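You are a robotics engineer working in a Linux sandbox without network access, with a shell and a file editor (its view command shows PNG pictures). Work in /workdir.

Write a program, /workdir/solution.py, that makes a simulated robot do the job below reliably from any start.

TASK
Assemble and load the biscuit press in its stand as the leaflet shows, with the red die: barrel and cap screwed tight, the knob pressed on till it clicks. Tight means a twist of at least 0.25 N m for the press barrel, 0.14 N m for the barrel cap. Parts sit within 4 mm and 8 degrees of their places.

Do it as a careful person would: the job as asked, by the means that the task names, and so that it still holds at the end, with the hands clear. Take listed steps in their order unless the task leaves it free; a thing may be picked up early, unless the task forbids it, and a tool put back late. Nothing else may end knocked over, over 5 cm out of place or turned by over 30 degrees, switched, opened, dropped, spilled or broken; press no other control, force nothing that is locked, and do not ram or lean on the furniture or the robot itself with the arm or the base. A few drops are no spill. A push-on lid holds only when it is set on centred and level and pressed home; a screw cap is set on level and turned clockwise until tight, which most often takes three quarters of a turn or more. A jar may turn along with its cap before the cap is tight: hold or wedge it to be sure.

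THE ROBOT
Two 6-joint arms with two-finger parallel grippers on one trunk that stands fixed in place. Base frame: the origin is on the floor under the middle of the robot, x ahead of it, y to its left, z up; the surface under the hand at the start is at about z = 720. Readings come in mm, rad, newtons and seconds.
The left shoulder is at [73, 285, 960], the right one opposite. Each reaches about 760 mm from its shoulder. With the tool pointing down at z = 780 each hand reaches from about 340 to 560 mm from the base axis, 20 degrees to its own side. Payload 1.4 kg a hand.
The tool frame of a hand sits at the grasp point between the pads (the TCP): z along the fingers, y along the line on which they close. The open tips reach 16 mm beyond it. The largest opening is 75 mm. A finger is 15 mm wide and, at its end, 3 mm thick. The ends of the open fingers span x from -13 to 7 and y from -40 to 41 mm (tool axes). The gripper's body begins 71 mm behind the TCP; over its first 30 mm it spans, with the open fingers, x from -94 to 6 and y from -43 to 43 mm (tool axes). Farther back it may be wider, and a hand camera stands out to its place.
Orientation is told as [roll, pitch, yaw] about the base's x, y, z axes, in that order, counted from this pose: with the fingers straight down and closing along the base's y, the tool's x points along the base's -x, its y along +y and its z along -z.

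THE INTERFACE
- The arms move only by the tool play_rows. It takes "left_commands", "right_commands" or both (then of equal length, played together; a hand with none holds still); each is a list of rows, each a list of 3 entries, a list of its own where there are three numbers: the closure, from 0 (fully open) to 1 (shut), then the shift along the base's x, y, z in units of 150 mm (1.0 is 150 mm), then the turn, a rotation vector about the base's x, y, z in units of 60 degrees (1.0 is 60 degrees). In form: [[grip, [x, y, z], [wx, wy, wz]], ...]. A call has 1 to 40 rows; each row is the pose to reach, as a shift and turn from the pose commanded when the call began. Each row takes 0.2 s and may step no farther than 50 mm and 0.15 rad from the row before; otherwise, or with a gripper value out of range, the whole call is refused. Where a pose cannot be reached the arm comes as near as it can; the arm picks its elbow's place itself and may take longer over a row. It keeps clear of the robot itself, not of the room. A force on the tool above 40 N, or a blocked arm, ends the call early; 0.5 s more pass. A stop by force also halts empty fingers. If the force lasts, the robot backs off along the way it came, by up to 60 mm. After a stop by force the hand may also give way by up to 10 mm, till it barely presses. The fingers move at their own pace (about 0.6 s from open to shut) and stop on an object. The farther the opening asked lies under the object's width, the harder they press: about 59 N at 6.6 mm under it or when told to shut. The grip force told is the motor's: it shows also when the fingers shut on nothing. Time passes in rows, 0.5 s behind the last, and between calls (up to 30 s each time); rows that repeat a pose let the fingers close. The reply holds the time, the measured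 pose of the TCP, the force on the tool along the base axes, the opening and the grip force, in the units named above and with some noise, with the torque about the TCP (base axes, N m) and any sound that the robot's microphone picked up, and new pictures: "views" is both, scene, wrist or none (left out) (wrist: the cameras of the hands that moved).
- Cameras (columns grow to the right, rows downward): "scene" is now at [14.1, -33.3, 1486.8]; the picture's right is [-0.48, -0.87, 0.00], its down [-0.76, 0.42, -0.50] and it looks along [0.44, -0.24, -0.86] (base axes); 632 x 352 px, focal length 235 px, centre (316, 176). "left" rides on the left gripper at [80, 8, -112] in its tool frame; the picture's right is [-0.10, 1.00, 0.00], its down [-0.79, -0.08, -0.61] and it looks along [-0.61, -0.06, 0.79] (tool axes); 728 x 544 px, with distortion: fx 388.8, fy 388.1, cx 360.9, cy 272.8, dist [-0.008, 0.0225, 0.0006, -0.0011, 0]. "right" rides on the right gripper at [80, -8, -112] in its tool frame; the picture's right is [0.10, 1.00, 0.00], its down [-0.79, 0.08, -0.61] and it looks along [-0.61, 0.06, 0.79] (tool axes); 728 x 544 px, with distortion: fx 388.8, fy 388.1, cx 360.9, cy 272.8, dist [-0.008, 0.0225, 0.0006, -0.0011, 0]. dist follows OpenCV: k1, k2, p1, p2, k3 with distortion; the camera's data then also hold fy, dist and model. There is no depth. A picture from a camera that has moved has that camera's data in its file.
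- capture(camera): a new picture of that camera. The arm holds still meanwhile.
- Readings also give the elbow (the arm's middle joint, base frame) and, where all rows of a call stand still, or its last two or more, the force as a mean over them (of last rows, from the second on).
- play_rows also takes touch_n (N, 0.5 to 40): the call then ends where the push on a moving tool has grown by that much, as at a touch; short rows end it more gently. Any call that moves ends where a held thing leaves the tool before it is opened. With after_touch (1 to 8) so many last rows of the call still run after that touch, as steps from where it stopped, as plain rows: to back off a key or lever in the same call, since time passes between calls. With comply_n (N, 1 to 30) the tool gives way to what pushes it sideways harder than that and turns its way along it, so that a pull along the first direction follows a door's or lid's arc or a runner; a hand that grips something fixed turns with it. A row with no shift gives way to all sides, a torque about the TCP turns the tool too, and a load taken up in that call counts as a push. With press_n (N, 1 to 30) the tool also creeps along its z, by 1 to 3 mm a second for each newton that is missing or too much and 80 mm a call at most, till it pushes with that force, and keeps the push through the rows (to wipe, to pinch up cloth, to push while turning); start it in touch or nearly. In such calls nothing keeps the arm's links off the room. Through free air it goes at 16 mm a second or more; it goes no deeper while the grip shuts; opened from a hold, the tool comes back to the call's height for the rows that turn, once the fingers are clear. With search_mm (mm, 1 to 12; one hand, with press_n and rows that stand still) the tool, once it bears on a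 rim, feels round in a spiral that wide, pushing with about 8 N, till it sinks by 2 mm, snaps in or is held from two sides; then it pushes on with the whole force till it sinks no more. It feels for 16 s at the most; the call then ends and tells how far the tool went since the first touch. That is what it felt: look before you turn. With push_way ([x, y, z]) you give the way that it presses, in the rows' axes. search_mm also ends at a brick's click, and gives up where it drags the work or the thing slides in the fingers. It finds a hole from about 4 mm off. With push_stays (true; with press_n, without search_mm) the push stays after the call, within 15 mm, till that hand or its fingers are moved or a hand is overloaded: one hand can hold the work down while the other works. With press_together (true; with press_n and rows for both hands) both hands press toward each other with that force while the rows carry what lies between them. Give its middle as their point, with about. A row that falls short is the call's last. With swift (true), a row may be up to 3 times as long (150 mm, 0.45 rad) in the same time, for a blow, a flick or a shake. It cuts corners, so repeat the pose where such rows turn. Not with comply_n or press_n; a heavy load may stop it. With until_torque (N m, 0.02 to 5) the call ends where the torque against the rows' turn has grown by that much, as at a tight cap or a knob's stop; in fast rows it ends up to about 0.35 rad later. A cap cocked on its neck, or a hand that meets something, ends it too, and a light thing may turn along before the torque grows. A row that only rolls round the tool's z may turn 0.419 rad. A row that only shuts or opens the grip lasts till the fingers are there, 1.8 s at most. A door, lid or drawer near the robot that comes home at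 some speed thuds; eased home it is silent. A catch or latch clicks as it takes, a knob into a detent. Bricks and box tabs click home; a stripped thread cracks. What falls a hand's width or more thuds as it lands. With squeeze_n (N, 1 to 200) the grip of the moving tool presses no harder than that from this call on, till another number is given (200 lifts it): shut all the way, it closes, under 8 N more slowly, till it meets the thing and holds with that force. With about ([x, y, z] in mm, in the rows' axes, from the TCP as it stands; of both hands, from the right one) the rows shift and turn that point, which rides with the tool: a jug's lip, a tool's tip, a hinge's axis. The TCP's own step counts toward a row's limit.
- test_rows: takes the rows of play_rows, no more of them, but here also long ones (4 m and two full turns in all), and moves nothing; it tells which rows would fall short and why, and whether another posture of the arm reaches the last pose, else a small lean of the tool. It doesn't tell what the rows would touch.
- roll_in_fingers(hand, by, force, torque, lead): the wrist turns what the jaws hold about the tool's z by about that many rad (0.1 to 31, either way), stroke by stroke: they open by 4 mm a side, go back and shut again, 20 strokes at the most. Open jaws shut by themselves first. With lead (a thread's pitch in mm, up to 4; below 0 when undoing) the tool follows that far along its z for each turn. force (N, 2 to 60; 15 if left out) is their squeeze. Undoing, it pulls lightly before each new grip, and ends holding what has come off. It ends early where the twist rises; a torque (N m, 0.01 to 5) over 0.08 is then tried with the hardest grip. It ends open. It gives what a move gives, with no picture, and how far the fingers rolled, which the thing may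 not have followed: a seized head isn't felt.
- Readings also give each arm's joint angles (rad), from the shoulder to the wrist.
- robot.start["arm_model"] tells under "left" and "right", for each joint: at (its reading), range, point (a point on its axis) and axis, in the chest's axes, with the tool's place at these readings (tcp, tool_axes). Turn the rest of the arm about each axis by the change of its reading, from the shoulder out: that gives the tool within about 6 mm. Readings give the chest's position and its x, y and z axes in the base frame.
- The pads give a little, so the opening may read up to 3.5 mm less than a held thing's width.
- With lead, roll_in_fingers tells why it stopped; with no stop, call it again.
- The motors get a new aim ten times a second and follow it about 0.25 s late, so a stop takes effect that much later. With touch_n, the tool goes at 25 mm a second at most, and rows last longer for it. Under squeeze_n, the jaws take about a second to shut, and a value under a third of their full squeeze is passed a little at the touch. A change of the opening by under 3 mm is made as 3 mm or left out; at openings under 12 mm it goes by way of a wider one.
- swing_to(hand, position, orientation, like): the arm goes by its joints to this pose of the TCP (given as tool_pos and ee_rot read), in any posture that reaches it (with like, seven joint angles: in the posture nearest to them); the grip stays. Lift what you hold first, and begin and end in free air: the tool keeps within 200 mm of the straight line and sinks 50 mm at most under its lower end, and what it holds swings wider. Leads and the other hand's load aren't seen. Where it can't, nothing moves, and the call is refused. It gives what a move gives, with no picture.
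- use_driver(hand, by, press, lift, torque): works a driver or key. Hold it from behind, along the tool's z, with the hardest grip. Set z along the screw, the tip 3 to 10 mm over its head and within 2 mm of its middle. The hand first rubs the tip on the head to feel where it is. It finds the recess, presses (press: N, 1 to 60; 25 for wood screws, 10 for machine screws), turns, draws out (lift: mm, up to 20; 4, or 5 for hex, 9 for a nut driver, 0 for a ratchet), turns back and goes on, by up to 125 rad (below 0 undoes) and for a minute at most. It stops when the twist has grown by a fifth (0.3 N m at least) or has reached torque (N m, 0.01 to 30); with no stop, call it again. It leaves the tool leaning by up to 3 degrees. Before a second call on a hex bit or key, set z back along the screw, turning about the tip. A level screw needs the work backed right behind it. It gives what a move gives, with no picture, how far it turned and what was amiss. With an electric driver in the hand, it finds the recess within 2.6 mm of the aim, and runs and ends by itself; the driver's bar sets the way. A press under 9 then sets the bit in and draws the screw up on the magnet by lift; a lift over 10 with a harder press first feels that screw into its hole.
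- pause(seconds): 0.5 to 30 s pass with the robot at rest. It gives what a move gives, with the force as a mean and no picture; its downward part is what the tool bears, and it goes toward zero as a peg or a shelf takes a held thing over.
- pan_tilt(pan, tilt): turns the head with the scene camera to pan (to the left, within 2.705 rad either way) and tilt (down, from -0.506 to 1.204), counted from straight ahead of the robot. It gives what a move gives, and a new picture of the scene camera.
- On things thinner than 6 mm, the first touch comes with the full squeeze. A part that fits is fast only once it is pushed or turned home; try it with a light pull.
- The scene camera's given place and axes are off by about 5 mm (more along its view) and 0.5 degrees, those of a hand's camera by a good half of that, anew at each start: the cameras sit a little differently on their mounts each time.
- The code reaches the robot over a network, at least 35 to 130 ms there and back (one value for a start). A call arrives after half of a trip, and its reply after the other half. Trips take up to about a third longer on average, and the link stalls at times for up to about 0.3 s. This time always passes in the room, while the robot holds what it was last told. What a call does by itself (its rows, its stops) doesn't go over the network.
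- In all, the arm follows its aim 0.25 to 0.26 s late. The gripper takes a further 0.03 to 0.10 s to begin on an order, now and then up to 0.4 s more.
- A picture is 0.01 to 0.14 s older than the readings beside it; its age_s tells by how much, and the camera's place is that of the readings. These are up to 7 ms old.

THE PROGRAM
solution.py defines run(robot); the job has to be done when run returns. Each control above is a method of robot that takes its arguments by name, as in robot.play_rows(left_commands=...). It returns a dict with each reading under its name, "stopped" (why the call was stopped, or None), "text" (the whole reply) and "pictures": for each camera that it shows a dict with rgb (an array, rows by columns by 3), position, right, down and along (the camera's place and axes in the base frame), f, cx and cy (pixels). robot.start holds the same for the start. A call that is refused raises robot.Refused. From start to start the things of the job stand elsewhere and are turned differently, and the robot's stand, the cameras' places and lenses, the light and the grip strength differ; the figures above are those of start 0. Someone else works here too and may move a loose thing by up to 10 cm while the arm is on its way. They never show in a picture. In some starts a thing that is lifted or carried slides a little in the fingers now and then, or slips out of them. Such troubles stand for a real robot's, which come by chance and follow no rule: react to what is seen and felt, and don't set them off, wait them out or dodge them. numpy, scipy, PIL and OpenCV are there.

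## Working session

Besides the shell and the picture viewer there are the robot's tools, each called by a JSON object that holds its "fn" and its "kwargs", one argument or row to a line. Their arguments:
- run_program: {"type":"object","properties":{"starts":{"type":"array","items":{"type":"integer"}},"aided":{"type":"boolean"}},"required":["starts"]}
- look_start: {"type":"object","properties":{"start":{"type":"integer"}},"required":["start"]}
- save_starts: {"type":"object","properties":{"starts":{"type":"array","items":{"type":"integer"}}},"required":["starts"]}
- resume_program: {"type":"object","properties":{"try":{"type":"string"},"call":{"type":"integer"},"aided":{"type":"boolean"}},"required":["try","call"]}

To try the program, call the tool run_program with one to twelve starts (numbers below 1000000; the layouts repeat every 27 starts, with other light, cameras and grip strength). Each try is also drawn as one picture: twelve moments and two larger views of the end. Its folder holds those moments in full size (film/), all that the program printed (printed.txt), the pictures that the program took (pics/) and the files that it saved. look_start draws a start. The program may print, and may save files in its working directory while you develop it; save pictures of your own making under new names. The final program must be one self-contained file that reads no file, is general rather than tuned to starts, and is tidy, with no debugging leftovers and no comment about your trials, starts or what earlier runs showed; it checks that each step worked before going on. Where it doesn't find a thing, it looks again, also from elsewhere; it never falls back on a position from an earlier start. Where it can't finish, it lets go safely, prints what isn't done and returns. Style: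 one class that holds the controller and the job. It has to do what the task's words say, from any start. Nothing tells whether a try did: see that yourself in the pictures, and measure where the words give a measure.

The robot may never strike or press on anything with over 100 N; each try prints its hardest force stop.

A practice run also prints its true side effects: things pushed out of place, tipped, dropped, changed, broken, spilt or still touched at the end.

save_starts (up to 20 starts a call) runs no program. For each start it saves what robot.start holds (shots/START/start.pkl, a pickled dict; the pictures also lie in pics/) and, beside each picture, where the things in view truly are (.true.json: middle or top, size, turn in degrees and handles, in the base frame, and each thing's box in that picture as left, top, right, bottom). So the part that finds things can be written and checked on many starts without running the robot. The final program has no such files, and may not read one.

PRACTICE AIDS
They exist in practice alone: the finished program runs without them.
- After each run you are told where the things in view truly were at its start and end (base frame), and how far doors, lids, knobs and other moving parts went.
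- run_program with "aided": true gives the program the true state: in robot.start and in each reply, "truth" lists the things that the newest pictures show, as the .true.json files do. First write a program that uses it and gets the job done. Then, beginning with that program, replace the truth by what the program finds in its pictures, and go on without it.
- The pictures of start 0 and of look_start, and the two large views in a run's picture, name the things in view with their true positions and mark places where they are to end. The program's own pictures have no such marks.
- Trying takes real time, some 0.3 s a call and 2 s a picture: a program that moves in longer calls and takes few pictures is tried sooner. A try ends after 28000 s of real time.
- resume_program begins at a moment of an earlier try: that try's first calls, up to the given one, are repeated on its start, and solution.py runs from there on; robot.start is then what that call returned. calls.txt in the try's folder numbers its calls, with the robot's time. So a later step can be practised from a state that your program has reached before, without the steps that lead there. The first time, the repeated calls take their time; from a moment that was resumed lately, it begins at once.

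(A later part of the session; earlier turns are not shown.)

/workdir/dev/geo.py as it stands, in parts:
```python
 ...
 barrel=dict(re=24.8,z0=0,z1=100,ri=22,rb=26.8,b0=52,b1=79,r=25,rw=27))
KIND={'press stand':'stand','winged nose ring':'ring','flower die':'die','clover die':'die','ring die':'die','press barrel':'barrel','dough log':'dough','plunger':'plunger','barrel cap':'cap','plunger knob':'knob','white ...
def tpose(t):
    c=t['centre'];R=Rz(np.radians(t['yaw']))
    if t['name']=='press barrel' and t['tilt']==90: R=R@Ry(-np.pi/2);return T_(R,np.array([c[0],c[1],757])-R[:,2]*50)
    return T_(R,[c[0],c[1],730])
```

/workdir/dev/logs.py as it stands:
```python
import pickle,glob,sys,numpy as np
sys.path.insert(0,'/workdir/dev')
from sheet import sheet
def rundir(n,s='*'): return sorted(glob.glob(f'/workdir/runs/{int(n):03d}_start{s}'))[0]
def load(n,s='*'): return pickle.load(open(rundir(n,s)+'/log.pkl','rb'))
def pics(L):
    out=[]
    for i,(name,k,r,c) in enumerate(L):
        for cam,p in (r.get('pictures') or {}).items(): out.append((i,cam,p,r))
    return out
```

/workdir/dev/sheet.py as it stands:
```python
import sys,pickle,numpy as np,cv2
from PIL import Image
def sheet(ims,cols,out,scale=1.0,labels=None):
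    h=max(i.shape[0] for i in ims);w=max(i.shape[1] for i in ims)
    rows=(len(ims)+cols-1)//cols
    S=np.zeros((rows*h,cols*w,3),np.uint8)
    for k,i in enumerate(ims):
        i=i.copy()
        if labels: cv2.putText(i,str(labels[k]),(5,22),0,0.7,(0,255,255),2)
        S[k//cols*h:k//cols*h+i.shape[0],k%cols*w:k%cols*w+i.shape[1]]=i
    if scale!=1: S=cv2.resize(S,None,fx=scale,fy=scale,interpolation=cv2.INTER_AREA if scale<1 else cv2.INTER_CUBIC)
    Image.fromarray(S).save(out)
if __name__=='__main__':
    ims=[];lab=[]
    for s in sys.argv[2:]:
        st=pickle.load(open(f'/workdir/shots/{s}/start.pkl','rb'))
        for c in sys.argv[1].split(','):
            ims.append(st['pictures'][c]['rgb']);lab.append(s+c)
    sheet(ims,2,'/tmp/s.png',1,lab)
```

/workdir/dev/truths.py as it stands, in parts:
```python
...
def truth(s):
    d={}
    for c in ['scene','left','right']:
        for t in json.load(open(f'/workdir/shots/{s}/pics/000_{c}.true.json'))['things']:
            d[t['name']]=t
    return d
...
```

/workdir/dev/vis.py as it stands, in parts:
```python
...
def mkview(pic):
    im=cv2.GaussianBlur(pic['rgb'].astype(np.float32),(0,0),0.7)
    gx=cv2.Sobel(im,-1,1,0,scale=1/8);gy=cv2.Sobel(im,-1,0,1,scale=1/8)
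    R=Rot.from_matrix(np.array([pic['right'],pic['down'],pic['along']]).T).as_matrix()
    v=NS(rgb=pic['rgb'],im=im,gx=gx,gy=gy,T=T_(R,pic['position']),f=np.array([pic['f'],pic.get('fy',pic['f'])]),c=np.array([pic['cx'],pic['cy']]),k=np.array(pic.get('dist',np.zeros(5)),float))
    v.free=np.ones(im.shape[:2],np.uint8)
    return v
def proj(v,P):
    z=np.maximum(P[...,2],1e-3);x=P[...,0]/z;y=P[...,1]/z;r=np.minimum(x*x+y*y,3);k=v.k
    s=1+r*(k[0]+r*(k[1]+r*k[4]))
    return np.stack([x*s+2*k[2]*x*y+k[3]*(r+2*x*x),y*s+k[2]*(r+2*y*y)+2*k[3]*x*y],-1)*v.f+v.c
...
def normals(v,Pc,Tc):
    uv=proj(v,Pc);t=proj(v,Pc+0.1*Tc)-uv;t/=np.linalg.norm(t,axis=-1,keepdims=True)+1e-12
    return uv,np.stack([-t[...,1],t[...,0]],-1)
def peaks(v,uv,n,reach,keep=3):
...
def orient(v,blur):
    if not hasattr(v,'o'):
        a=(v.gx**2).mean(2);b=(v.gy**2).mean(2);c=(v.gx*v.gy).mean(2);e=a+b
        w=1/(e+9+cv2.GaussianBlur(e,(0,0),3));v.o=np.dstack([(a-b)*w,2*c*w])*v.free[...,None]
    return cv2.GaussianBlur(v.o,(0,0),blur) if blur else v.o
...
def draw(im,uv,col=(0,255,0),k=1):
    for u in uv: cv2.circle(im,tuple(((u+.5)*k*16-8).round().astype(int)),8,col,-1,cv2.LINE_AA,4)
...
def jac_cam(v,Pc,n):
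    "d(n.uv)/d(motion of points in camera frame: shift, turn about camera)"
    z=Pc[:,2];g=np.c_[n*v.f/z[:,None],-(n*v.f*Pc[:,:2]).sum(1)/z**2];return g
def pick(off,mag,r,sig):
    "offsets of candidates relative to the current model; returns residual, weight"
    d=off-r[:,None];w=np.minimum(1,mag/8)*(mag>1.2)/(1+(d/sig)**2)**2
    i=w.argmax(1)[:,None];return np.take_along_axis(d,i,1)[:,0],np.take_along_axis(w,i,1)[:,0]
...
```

View /tmp/s.png

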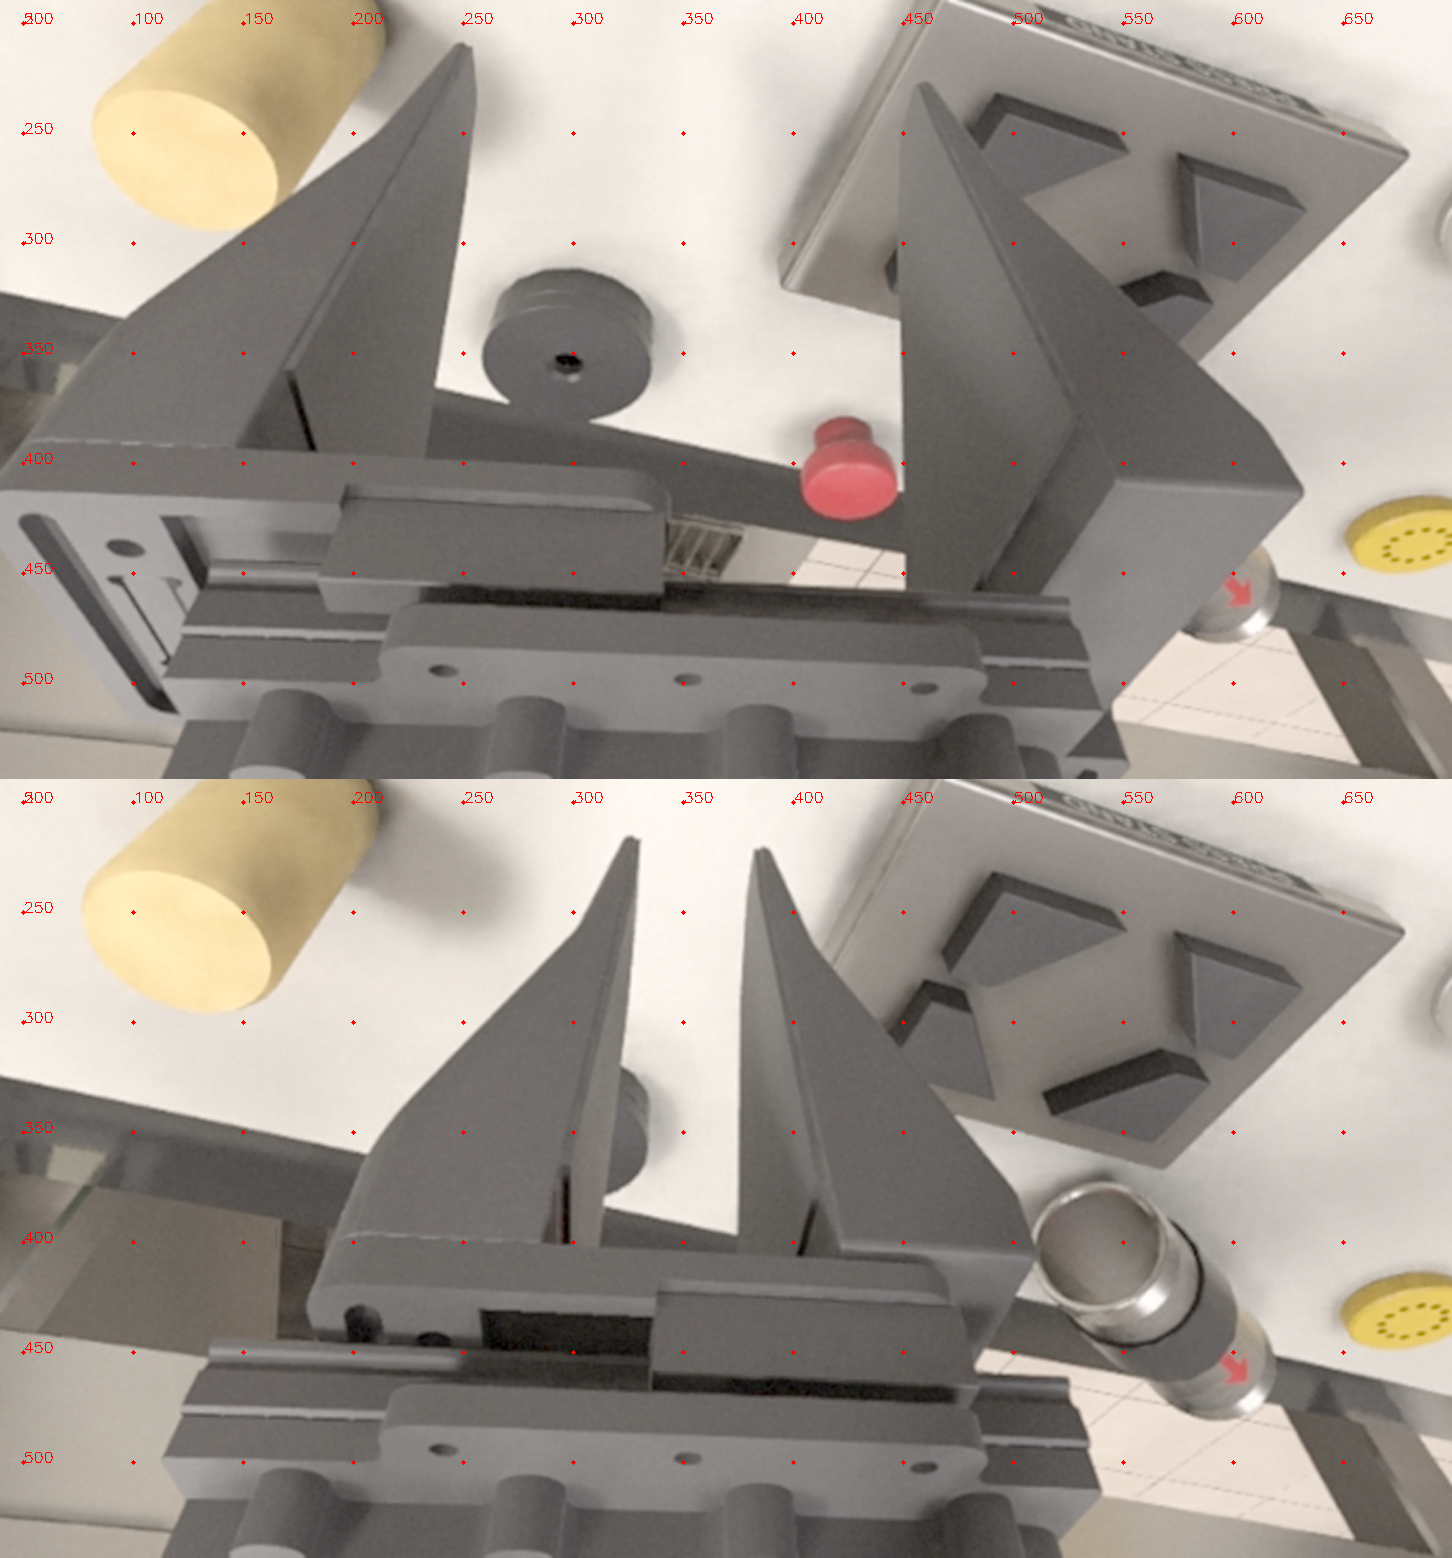

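```bash
cd /workdir; export OMP_NUM_THREADS=1 OPENBLAS_NUM_THREADS=1; cat > dev/fing.py <<'E'
import sys;sys.path.insert(0,'/workdir/dev')
from logs import *;from vis import *
from scipy.optimize import least_squares
np.set_printoptions(precision=2,suppress=True,linewidth=200)
D={}
def add(key,h,p,r): D.setdefault(key,[]).append((p,r[h+'_gripper_width'],inv(T_(rpy(r[h+'_ee_rot']),r[h+'_tool_pos']))@mkview(p).T))
for s in [3,9,24]:
    for h in SIDE:
        P=[p for p in pics(load(7,s)) if p[1]==h]
        for p in P[-5:]+P[1:8]: add((s,h),h,p[2],p[3])
for s in range(30):
    if s in(3,9,24):continue
    st=pickle.load(open(f'shots/{s}/start.pkl','rb'))
    for h in SIDE: add((s,h),h,st['pictures'][h],st)
NOM={h:T_(Rot.from_matrix([x[2][:3,:3] for k in D if k[1]==h for x in D[k]]).mean().as_matrix(),np.mean([x[2][:3,3] for k in D if k[1]==h for x in D[k]],0)) for h in SIDE}
for h in SIDE:print(h,NOM[h][:3,3],np.round(vr(NOM[h][:3,:3]),5).tolist(),np.std([D[k][0][2][:3,3] for k in D if k[1]==h],0))
v=mkview(D[3,'right'][0][0])
pl=[(249.5,210),(212.7,250.5),(95.5,336.4),(50,390),(254,211),(256.4,233),(234.5,397)];pr=[(461.8,227.7),(487.7,270.5),(616.4,383),(632,412.7),(457.3,227.7),(450,253.6),(451.8,440)]
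X=np.array([least_squares(lambda x:np.r_[proj(v,ap(inv(NOM['right']),x*[1,-1,1]-[0,37.5,0]))-a,proj(v,ap(inv(NOM['right']),x+[0,37.5,0]))-b],[0,3,0.]).x for a,b in zip(pl,pr)]);print(X)
X[4:,1]=0
SEG=[(0,1),(1,2),(4,5),(5,6),(0,4)];CN=[10,30,6,30,2];ts=[(np.arange(n)+1)/(n+1) for n in CN]
Wm=np.zeros((sum(CN),7));k=0;Tm=Wm.copy()
for (a,b),t in zip(SEG,ts):Wm[k:k+len(t),a]=1-t;Wm[k:k+len(t),b]=t;Tm[k:k+len(t),a]=-1;Tm[k:k+len(t),b]=1;k+=len(t)
def pts(X,w):
    P=Wm@X+[0,w/2,0];T=Tm@X;T/=np.linalg.norm(T,axis=1)[:,None];return np.r_[P,P*[1,-1,1]],np.r_[T,T*[1,-1,1]]
M={k:NOM[k[1]].copy() for k in D};VW={k:[mkview(x[0]) for x in D[k]] for k in D}
for k in VW:
    for v in VW[k]:del v.im
for reach,sig in [(20,12),(16,8),(12,6),(8,4),(6,3),(5,2),(4,1.5),(3,1),(3,1),(3,.7),(3,.7),(3,.7)]:
    H=np.eye(21)*.3;b=np.zeros(21);back={};good=[]
    for j in(13,16):H[j,j]+=1e4;b[j]-=1e4*X.ravel()[j]
    for k in D:
        Wp=np.diag([2.**-2]*3+[.003**-2]*3);Hc=Wp.copy();bc=-Wp@lg(inv(NOM[k[1]])@M[k]);B=np.zeros((6,21));Ti=inv(M[k])
        for v,(p,w,_) in zip(VW[k],D[k]):
            P,T=pts(X,w);Pc=ap(Ti,P);uv,n=normals(v,Pc,T@Ti[:3,:3].T);off,mag=peaks(v,uv,n,reach);d,wt=pick(off,mag,np.zeros(len(off)),sig);wt=wt*(w>5)
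            g=jac_cam(v,Pc,n);Jc=-np.c_[g,np.cross(Pc,g)];go=g@Ti[:3,:3];go[len(Wm):,1]*=-1;Jx=(np.r_[Wm,Wm][:,:,None]*go[:,None]).reshape(-1,21)
            Hc+=Jc.T@(Jc*wt[:,None]);bc+=Jc.T@(wt*d);B+=Jc.T@(Jx*wt[:,None]);H+=Jx.T@(Jx*wt[:,None]);b+=Jx.T@(wt*d);good.append(np.mean((abs(d)<.6)&(wt>0)))
        Hi=np.linalg.inv(Hc);back[k]=(Hi,B,bc);H-=B.T@Hi@B;b-=B.T@Hi@bc
    x=np.linalg.solve(H,b)*(reach<14);X+=x.reshape(7,3)
    for k,(Hi,B,bc) in back.items():M[k]=M[k]@ex(Hi@(bc-B@x))
print(np.percentile(good,[5,25,50,90]));print(X)
for h in SIDE:
    e=np.array([lg(inv(NOM[h])@M[k]) for k in D if k[1]==h])*[1,1,1,57,57,57];print(h,e.mean(0),e.std(0),abs(e).max(0))
print(np.sqrt(np.diag(back[3,'left'][0]))*[1,1,1,57,57,57]);pickle.dump((X,M,NOM),open('dev/fing.pkl','wb'))
E
python3 dev/fing.py
```

```text
left [  80.19    7.88 -110.35] [-0.4965, -0.54782, 1.60178] [0.26 0.26 0.21]
right [  79.96   -7.93 -111.01] [-0.5332, -0.48381, 1.41573] [0.5  0.39 0.18]
[[-19.46  16.95  62.91]
 [-44.46  37.76  60.83]
 [ 12.51  20.34 -54.78]
 [-19.65  47.64 -43.82]
 [-20.4   15.02  64.03]
 [-35.84  15.15  65.01]
 [-70.18   9.15 -18.17]]
[0.07 0.16 0.26 0.37]
[[ -4.71   7.81  41.56]
 [  0.75  10.98  -2.65]
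 [  9.45  28.67 -70.27]
 [-19.65  47.64 -43.82]
 [-19.52  -0.    55.8 ]
 [-31.7    0.    64.4 ]
 [-74.62   0.98 -17.95]]
left [ 0.48  0.26  0.45 -0.01  0.03  0.02] [1.39 1.74 3.08 0.09 0.2  0.2 ] [ 3.42  5.09 12.    0.43  0.76  0.92]
right [ 0.71 -0.28 -0.23  0.02 -0.06 -0.06] [1.65 1.63 1.55 0.08 0.12 0.11] [3.79 3.06 3.23 0.24 0.57 0.49]
[0.24 0.13 0.39 0.07 0.07 0.07]
```

```bash
cd /workdir; export OMP_NUM_THREADS=1 OPENBLAS_NUM_THREADS=1; python3 - <<'E'
s=open('dev/fing.py').read()
s=s.replace("-b],[0,3,0.]).x for a,b in zip(pl,pr)])","-b,100*(x[1]-y)],[0,3,0.]).x for a,b,y in zip(pl,pr,[1.8,7,22,23,0,0,0])])")
s=s.replace("v=mkview(D[3,'right'][0][0])","v=mkview(D[3,'right'][0][0])")
s+='''
ims=[]
for k,j in [((3,'right'),0),((3,'right'),3),((9,'left'),1),((15,'left'),0)]:
    v=VW[k][j];im=(255*(v.rgb/255.)**0.55).astype(np.uint8);draw(im,proj(v,ap(inv(M[k]),pts(X,D[k][j][1])[0])));ims.append(im[180:460])
sheet(ims,2,'/tmp/s.png')
'''
open('dev/fing.py','w').write(s)
E
python3 dev/fing.py
```

```text
left [  80.19    7.88 -110.35] [-0.4965, -0.54782, 1.60178] [0.26 0.26 0.21]
right [  79.96   -7.93 -111.01] [-0.5332, -0.48381, 1.41573] [0.5  0.39 0.18]
[[  7.68   1.8   15.46]
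 [  5.91   7.    -8.73]
 [ 10.58  22.   -53.16]
 [  9.29  23.   -63.4 ]
 [  7.69   0.    15.08]
 [ -3.25   0.    15.5 ]
 [-41.45   0.   -35.98]]
[0.13 0.69 0.72 0.8 ]
[[  6.28   2.62  15.85]
 [  6.47   7.39 -11.91]
 [  6.85  31.15 -69.76]
 [  9.29  23.   -63.4 ]
 [  5.42   0.    15.49]
 [ -7.85  -0.01  14.39]
 [-44.07   1.6  -29.35]]
left [ 0.68  0.53 -0.15  0.    0.02 -0.01] [1.39 1.63 2.71 0.1  0.07 0.13] [3.65 3.04 6.05 0.24 0.19 0.33]
right [ 0.57 -0.54  0.16  0.    0.01 -0.02] [1.6  1.71 3.95 0.08 0.07 0.16] [ 3.48  5.01 11.02  0.22  0.17  0.35]
[0.16 0.1  0.08 0.05 0.06 0.03]
```

View /tmp/s.png

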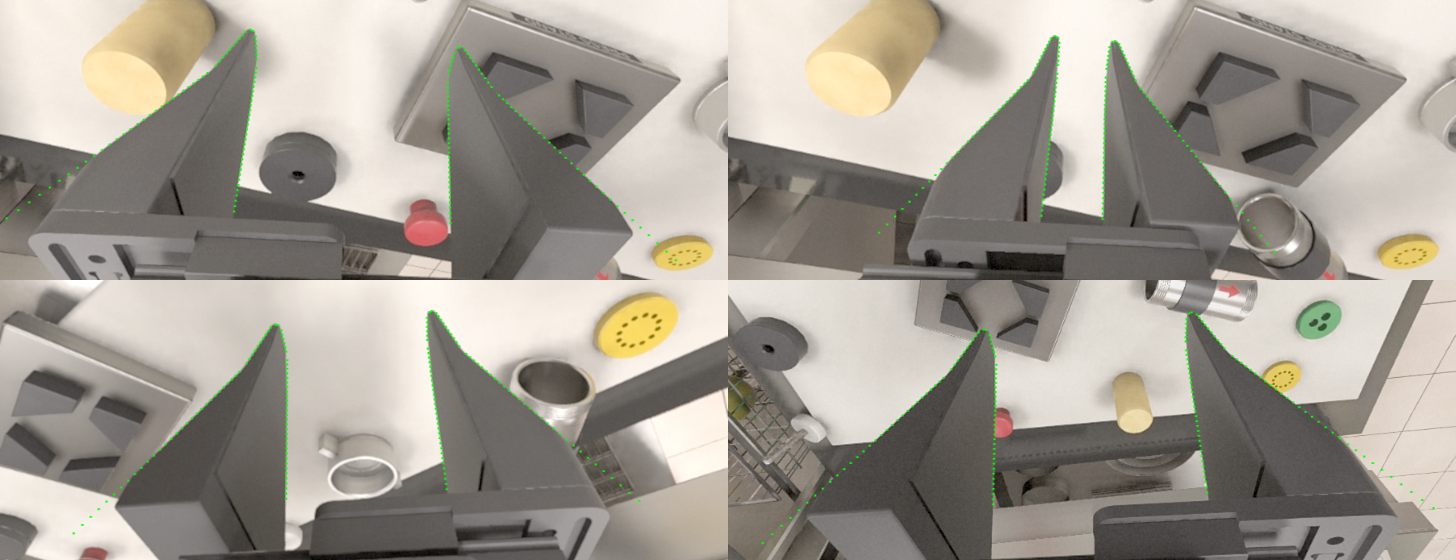

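```bash
cd /workdir; export OMP_NUM_THREADS=1 OPENBLAS_NUM_THREADS=1; python3 - <<'E'
s=open('dev/fing.py').read()
s=s.replace("X[4:,1]=0\n","X=np.array([[6.3,2.6,15.85],[6.5,7.4,-11.9],[6.7,23,-50],[9,23,-63],[5.4,0,15.5],[-7.85,0,14.4],[-44,0,-29.35]])\n")
s=s.replace("for reach,sig in [(20,12),(16,8),(12,6),(8,4),(6,3),(5,2),","""G=np.stack(np.meshgrid(*[np.arange(-6,6.1,.75)]*3),-1).reshape(-1,3)
for k in D:
    S=0
    for v,(p,w,_) in list(zip(VW[k],D[k]))[:4]:
        P,T=pts(X,w);Ti=inv(M[k]);Pc=ap(Ti,P);uv,n=normals(v,Pc,T@Ti[:3,:3].T);o=cv2.remap(orient(v,1.5),proj(v,Pc[None]-G[:,None]).astype(np.float32),None,1)
        S=S+o[...,0]@(n[:,0]**2-n[:,1]**2)+o[...,1]@(2*n[:,0]*n[:,1])
    M[k]=M[k]@T_(np.eye(3),G[S.argmax()])
for reach,sig in [(6,3),(5,2),(4,1.5),(4,1.5),""")
s=s.replace("for j in(13,16):H[j,j]+=1e4;b[j]-=1e4*X.ravel()[j]","for j,x in((13,0),(16,0),(8,-50),(18,-44)):H[j,j]+=1e4;b[j]-=1e4*(X.ravel()[j]-x)")
open('dev/fing.py','w').write(s)
E
python3 dev/fing.py | tail -12
```

```text
 [-41.45   0.   -35.98]]
[0.67 0.76 0.81 0.9 ]
[[  5.91   2.62  16.26]
 [  6.09   7.39 -11.5 ]
 [  6.35  23.21 -50.  ]
 [  9.    23.   -63.  ]
 [  5.04   0.    15.9 ]
 [ -8.16  -0.01  14.83]
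 [-44.     1.57 -28.38]]
left [ 0.81  0.6   0.04  0.    0.02 -0.02] [1.45 1.57 2.65 0.1  0.08 0.13] [3.68 2.95 6.62 0.25 0.2  0.35]
right [ 0.9  -0.6  -0.   -0.    0.02 -0.02] [2.15 1.46 4.09 0.08 0.06 0.16] [6.34 4.03 9.3  0.22 0.17 0.39]
[0.16 0.1  0.08 0.05 0.06 0.03]
```

```bash
cd /workdir; export OMP_NUM_THREADS=1 OPENBLAS_NUM_THREADS=1
python3 - <<'E'
import sys;sys.path.insert(0,'dev')
from logs import *;from geo import *;from truths import truth
ims=[]
for s,z in [(19,720),(19,872),(22,872),(1,872)]:
    v=mkview(pickle.load(open(f'shots/{s}/start.pkl','rb'))['pictures']['scene']);B=tpose(truth(s)['white prep board'])
    x,y=np.meshgrid(np.arange(-600,800,2.),np.arange(500,-400,-2.));P=np.stack([x,y,np.full_like(x,z-730)],-1)
    im=cv2.remap(v.rgb,proj(v,ap(inv(v.T)@B,P)).astype(np.float32),None,1)
    for a in range(-600,800,100):
        for b in range(-300,500,100):
            c=((a+600)//2,(500-b)//2);cv2.circle(im,c,2,(0,255,0),-1)
            if b==-300:cv2.putText(im,str(a),c,0,.4,(0,0,255))
            if a==-600:cv2.putText(im,str(b),c,0,.4,(0,0,255))
    ims.append(im)
sheet(ims,2,'/tmp/s.png')
for s in range(27):
    t=truth(s);Bi=inv(tpose(t['white prep board']))
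    print(s,*[n[-6:]+str(ap(Bi,np.array(t[n]['centre']))[:2].round().astype(int).tolist()).replace(' ','')+('*' if t[n]['tilt'] not in(0,90) else '') for n in ['pasta roller crank','press stand','winged nose ring','flower die','press barrel','dough log','plunger','barrel cap','plunger knob'] if n in t])
E
```

```text
0  stand[0,-20] e ring[-120,-84] er die[-207,-137] barrel[-29,98] gh log[120,-67] lunger[314,-121] el cap[368,45]* r knob[155,71]Traceback (most recent call last):
  File "<stdin>", line 17, in <module>
KeyError: 'tilt'
```

View /tmp/s.png

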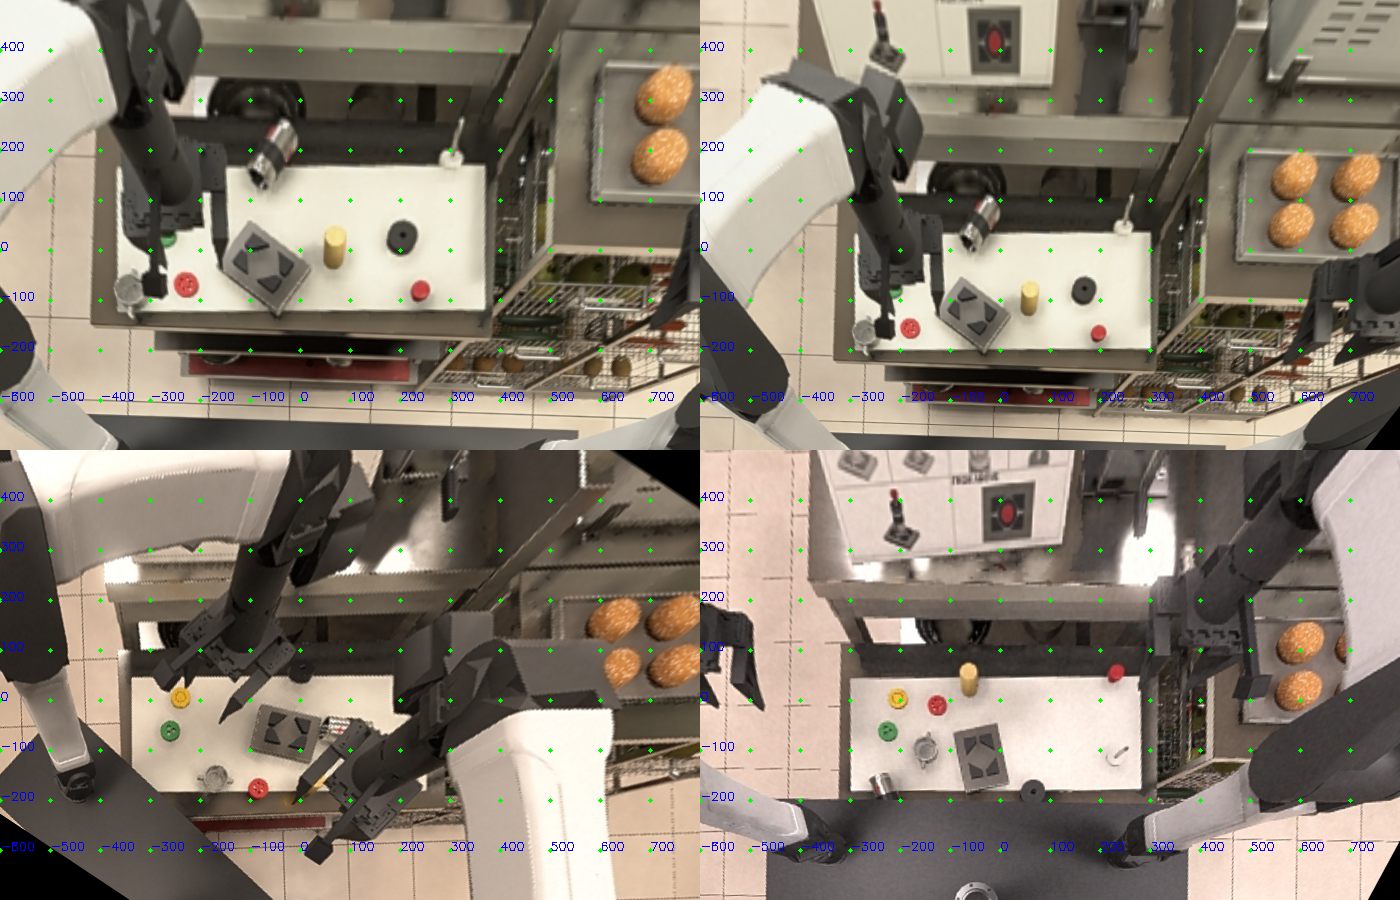

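```bash
cd /workdir; ls -la . dev runs; wc -l dev/*.py
```

```text
.:
total 36
drwxr-xr-x  7 agent agent 4096 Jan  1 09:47 .
drwxr-xr-x 22 root  root  4096 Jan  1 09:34 ..
drwxr-xr-x  3 agent agent 4096 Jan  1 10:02 dev
drwxr-xr-x  2 agent agent 4096 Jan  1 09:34 pics
drwxr-xr-x  9 agent agent 4096 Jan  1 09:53 runs
drwxr-xr-x 32 agent agent 4096 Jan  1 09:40 shots
-rw-r--r--  1 agent agent 1434 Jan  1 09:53 solution.py
drwxr-xr-x  3 agent agent 4096 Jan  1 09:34 start0

dev:
total 184800
drwxr-xr-x 3 agent agent      4096 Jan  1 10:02 .
drwxr-xr-x 7 agent agent      4096 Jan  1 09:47 ..
drwxr-xr-x 2 agent agent      4096 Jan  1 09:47 __pycache__
-rw-r--r-- 1 agent agent 189144185 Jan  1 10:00 ba.pkl
-rw-r--r-- 1 agent agent      3776 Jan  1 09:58 ba.py
-rw-r--r-- 1 agent agent      2534 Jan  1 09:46 base.py
-rw-r--r-- 1 agent agent       929 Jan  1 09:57 cal1.py
-rw-r--r-- 1 agent agent       957 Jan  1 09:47 fake.py
-rw-r--r-- 1 agent agent     10623 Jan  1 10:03 fing.pkl
-rw-r--r-- 1 agent agent      3960 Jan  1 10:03 fing.py
-rw-r--r-- 1 agent agent      2751 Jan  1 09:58 geo.py
-rw-r--r-- 1 agent agent      1412 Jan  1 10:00 kerr.py
-rw-r--r-- 1 agent agent      1224 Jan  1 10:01 kerr2.py
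-rw-r--r-- 1 agent agent      2388 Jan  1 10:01 kerr3.py
-rw-r--r-- 1 agent agent      2022 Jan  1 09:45 kin.py
-rw-r--r-- 1 agent agent       414 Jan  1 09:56 logs.py
-rw-r--r-- 1 agent agent       687 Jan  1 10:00 ov.py
-rw-r--r-- 1 agent agent       873 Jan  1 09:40 sheet.py
-rw-r--r-- 1 agent agent       917 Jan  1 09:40 truths.py
-rw-r--r-- 1 agent agent      7992 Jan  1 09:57 vis.py

runs:
total 36
drwxr-xr-x 9 agent agent 4096 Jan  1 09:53 .
drwxr-xr-x 7 agent agent 4096 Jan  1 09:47 ..
drwxr-xr-x 3 agent agent 4096 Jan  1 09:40 003_start4
drwxr-xr-x 4 agent agent 4096 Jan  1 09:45 004_start18
drwxr-xr-x 4 agent agent 4096 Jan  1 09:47 005_start18
drwxr-xr-x 4 agent agent 4096 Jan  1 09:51 006_start18
drwxr-xr-x 4 agent agent 4096 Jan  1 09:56 007_start24
drwxr-xr-x 4 agent agent 4096 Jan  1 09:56 007_start3
drwxr-xr-x 4 agent agent 4096 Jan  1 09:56 007_start9
   59 dev/ba.py
   47 dev/base.py
   15 dev/cal1.py
   20 dev/fake.py
   56 dev/fing.py
   32 dev/geo.py
   21 dev/kerr.py
   16 dev/kerr2.py
   37 dev/kerr3.py
   39 dev/kin.py
   10 dev/logs.py
   11 dev/ov.py
   19 dev/sheet.py
   22 dev/truths.py
  138 dev/vis.py
  542 total
```

```bash
cd /workdir/dev; cat kin.py base.py
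```

```text
import numpy as np
from scipy.spatial.transform import Rotation as Rot
DOWN=np.diag([-1.,1,-1])
def rv(v): return Rot.from_rotvec(v).as_matrix()
def vr(R): return Rot.from_matrix(R).as_rotvec()
def rpy(a): return Rot.from_euler('xyz',a).as_matrix()@DOWN
def torpy(R): return Rot.from_matrix(R@DOWN).as_euler('xyz')
def Rx(a): c,s=np.cos(a),np.sin(a); return np.array([[1,0,0],[0,c,-s],[0,s,c]])
def Ry(a): c,s=np.cos(a),np.sin(a); return np.array([[c,0,s],[0,1,0],[-s,0,c]])
def Rz(a): c,s=np.cos(a),np.sin(a); return np.array([[c,-s,0],[s,c,0],[0,0,1]])
SIDE={'left':1,'right':-1}
J=[0,1,3,4,5,6]
# canonical angles: a1 about +z, a2,a3,a4 about +y (as read), a5 about +x (0 straight), a6 about +z(up)
def canon(h,q):
    q=np.asarray(q,float)
    if len(q)==7: q=q[J]
    s=SIDE[h]; return np.array([-s*q[0],q[1],q[2],q[3],s*(q[4]-np.pi/2),s*q[5]])
LO=np.array([-2.5,-1.53589,0.03491,-1.53589,-1.53589,-2.05949]);HI=np.array([2.5,2.05949,3.05433,1.53589,1.53589,2.05949])
def fk(h,a,full=False):
    R=Rz(a[0]);p=np.array([60,300.*SIDE[h],960])
    P=[p];A=[R[:,2]]
    p=p+R@[20,0,0];P.append(p);A.append(R[:,1]);R=R@Ry(a[1])
    p=p+R@[0,0,264];P.append(p);A.append(R[:,1]);R=R@Ry(a[2]-np.pi/2)
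    p=p+R@[245,0,60];P.append(p);A.append(R[:,1]);R=R@Ry(a[3]-np.pi/2)
    p=p+R@[0,0,-74];P.append(p);A.append(R[:,0]);R=R@Rx(a[4])
    P.append(p);A.append(R[:,2]);R=R@Rz(a[5])
    p=p+R@[-44,0,-166.3]
    return (p,R@DOWN,np.array(P),np.array(A)) if full else (p,R@DOWN)
def ik(h,p,R):
    w=p-166.3*R[:,2]-44*R[:,0]-[60,300*SIDE[h],960]
    a1=np.arctan2(w[1],w[0]);M=Rz(-a1)@R@DOWN
    a5=np.arcsin(np.clip(-M[1,2],-1,1));ph=np.arctan2(M[0,2],M[2,2]);a6=np.arctan2(M[1,0],M[1,1])
    j=np.array([np.hypot(w[0],w[1])-20,0,w[2]])-Ry(ph)@[0,0,-74]
    d=np.hypot(j[0],j[2]);L1=264;L2=np.hypot(245,60)
    c=(d*d-L1*L1-L2*L2)/(2*L1*L2)
    if abs(c)>1: return None
    b=np.arccos(c);a3=b+np.arctan2(60,245)
    a2=np.arctan2(j[0],j[2])-np.arctan2(L2*np.sin(b),L1+L2*c)
    return np.array([a1,a2,a3,ph+np.pi-a2-a3,a5,a6])
import pickle,time,sys
sys.path.insert(0,'/workdir/dev')
from kin import *
np.set_printoptions(precision=2,suppress=True,linewidth=200)
class Dev:
    def __init__(s,robot):
        s.r=robot;s.last=robot.start;s.log=[('start',{},robot.start,None)]
        s.cmd={h:s.pose(h) for h in SIDE};s.g={h:1-s.last[h+'_gripper_width']/75 for h in SIDE}
    def pose(s,h): return np.array(s.last[h+'_tool_pos'],float),rpy(s.last[h+'_ee_rot'])
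    def call(s,name,**k):
        t=time.time();r=getattr(s.r,name)(**k)
        if 'left_tool_pos' in r: s.last=r
        s.log.append((name,k,r,{h:(c[0].copy(),c[1].copy()) for h,c in s.cmd.items()}));s.dt=time.time()-t
        return r
    def rows(s,h,p,R,g=None,step=30,ang=0.12,hold=0):
        p0,R0=s.cmd[h];d=np.array(p,float)-p0;w=vr(R@R0.T)
        if g is not None: s.g[h]=g
        n=int(max(1,np.ceil(np.linalg.norm(d)/step),np.ceil(np.linalg.norm(w)/ang)))
        rows=[[float(s.g[h]),(d*k/n/150).tolist(),(w*k/n/(np.pi/3)).tolist()] for k in list(range(1,n+1))+[n]*hold]
        s.cmd[h]=(np.array(p,float),R);return rows
    def move(s,h,p,R,g=None,step=30,ang=0.12,hold=0,**k):
        r=s.call('play_rows',**{h+'_commands':s.rows(h,p,R,g,step,ang,hold)},**k)
        if r['stopped']: print('STOP',r['stopped']); s.cmd[h]=s.pose(h)
        return r
    def show(s,h,tag=''):
        p,R=s.pose(h);c=s.cmd[h]
        print(tag,h,'t',s.last['t'],'p',p,'err',p-c[0],np.degrees(vr(R@c[1].T)),'F',s.last[h+'_wrist_force'],'M',s.last[h+'_moment'],'w',s.last[h+'_gripper_width'],s.last[h+'_finger_force'],'real %.1f'%s.dt)
    def save(s): pickle.dump(s.log,open('log.pkl','wb'))
def ori(yaw,tilt=0): return Rz(yaw)@Ry(-tilt)@DOWN
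def ok(h,p,R,m=0.03):
    a=ik(h,np.array(p,float),R)
    return a is not None and (a>LO+m).all() and (a<HI-m).all()
def jmove(d,h,p,R,g=None,hold=1,**k):
    "joint-space move"
    p=np.array(p,float);assert ok(h,p,R),('unreach',h,p,ik(h,p,R))
    p0,R0=d.cmd[h];a0=ik(h,p0,R0);a1=ik(h,p,R)
    if g is not None:d.g[h]=g
    n=1
    while True:
        P=[fk(h,a0+(a1-a0)*i/n) for i in range(n+1)]
        if all(np.linalg.norm(P[i+1][0]-P[i][0])<35 and np.linalg.norm(vr(P[i+1][1]@P[i][1].T))<0.12 for i in range(n)):break
        n+=1
    rows=[[float(d.g[h]),((q-p0)/150).tolist(),(vr(Q@R0.T)/(np.pi/3)).tolist()] for q,Q in P[1:]+[P[-1]]*hold]
    d.cmd[h]=(p,R);r=d.call('play_rows',**{h+'_commands':rows},**k)
    if r['stopped']: print('STOP',r['stopped']); d.cmd[h]=d.pose(h)
    return r
def azim(h,c): return np.arctan2(c[1]-300*SIDE[h],c[0]-60)
```

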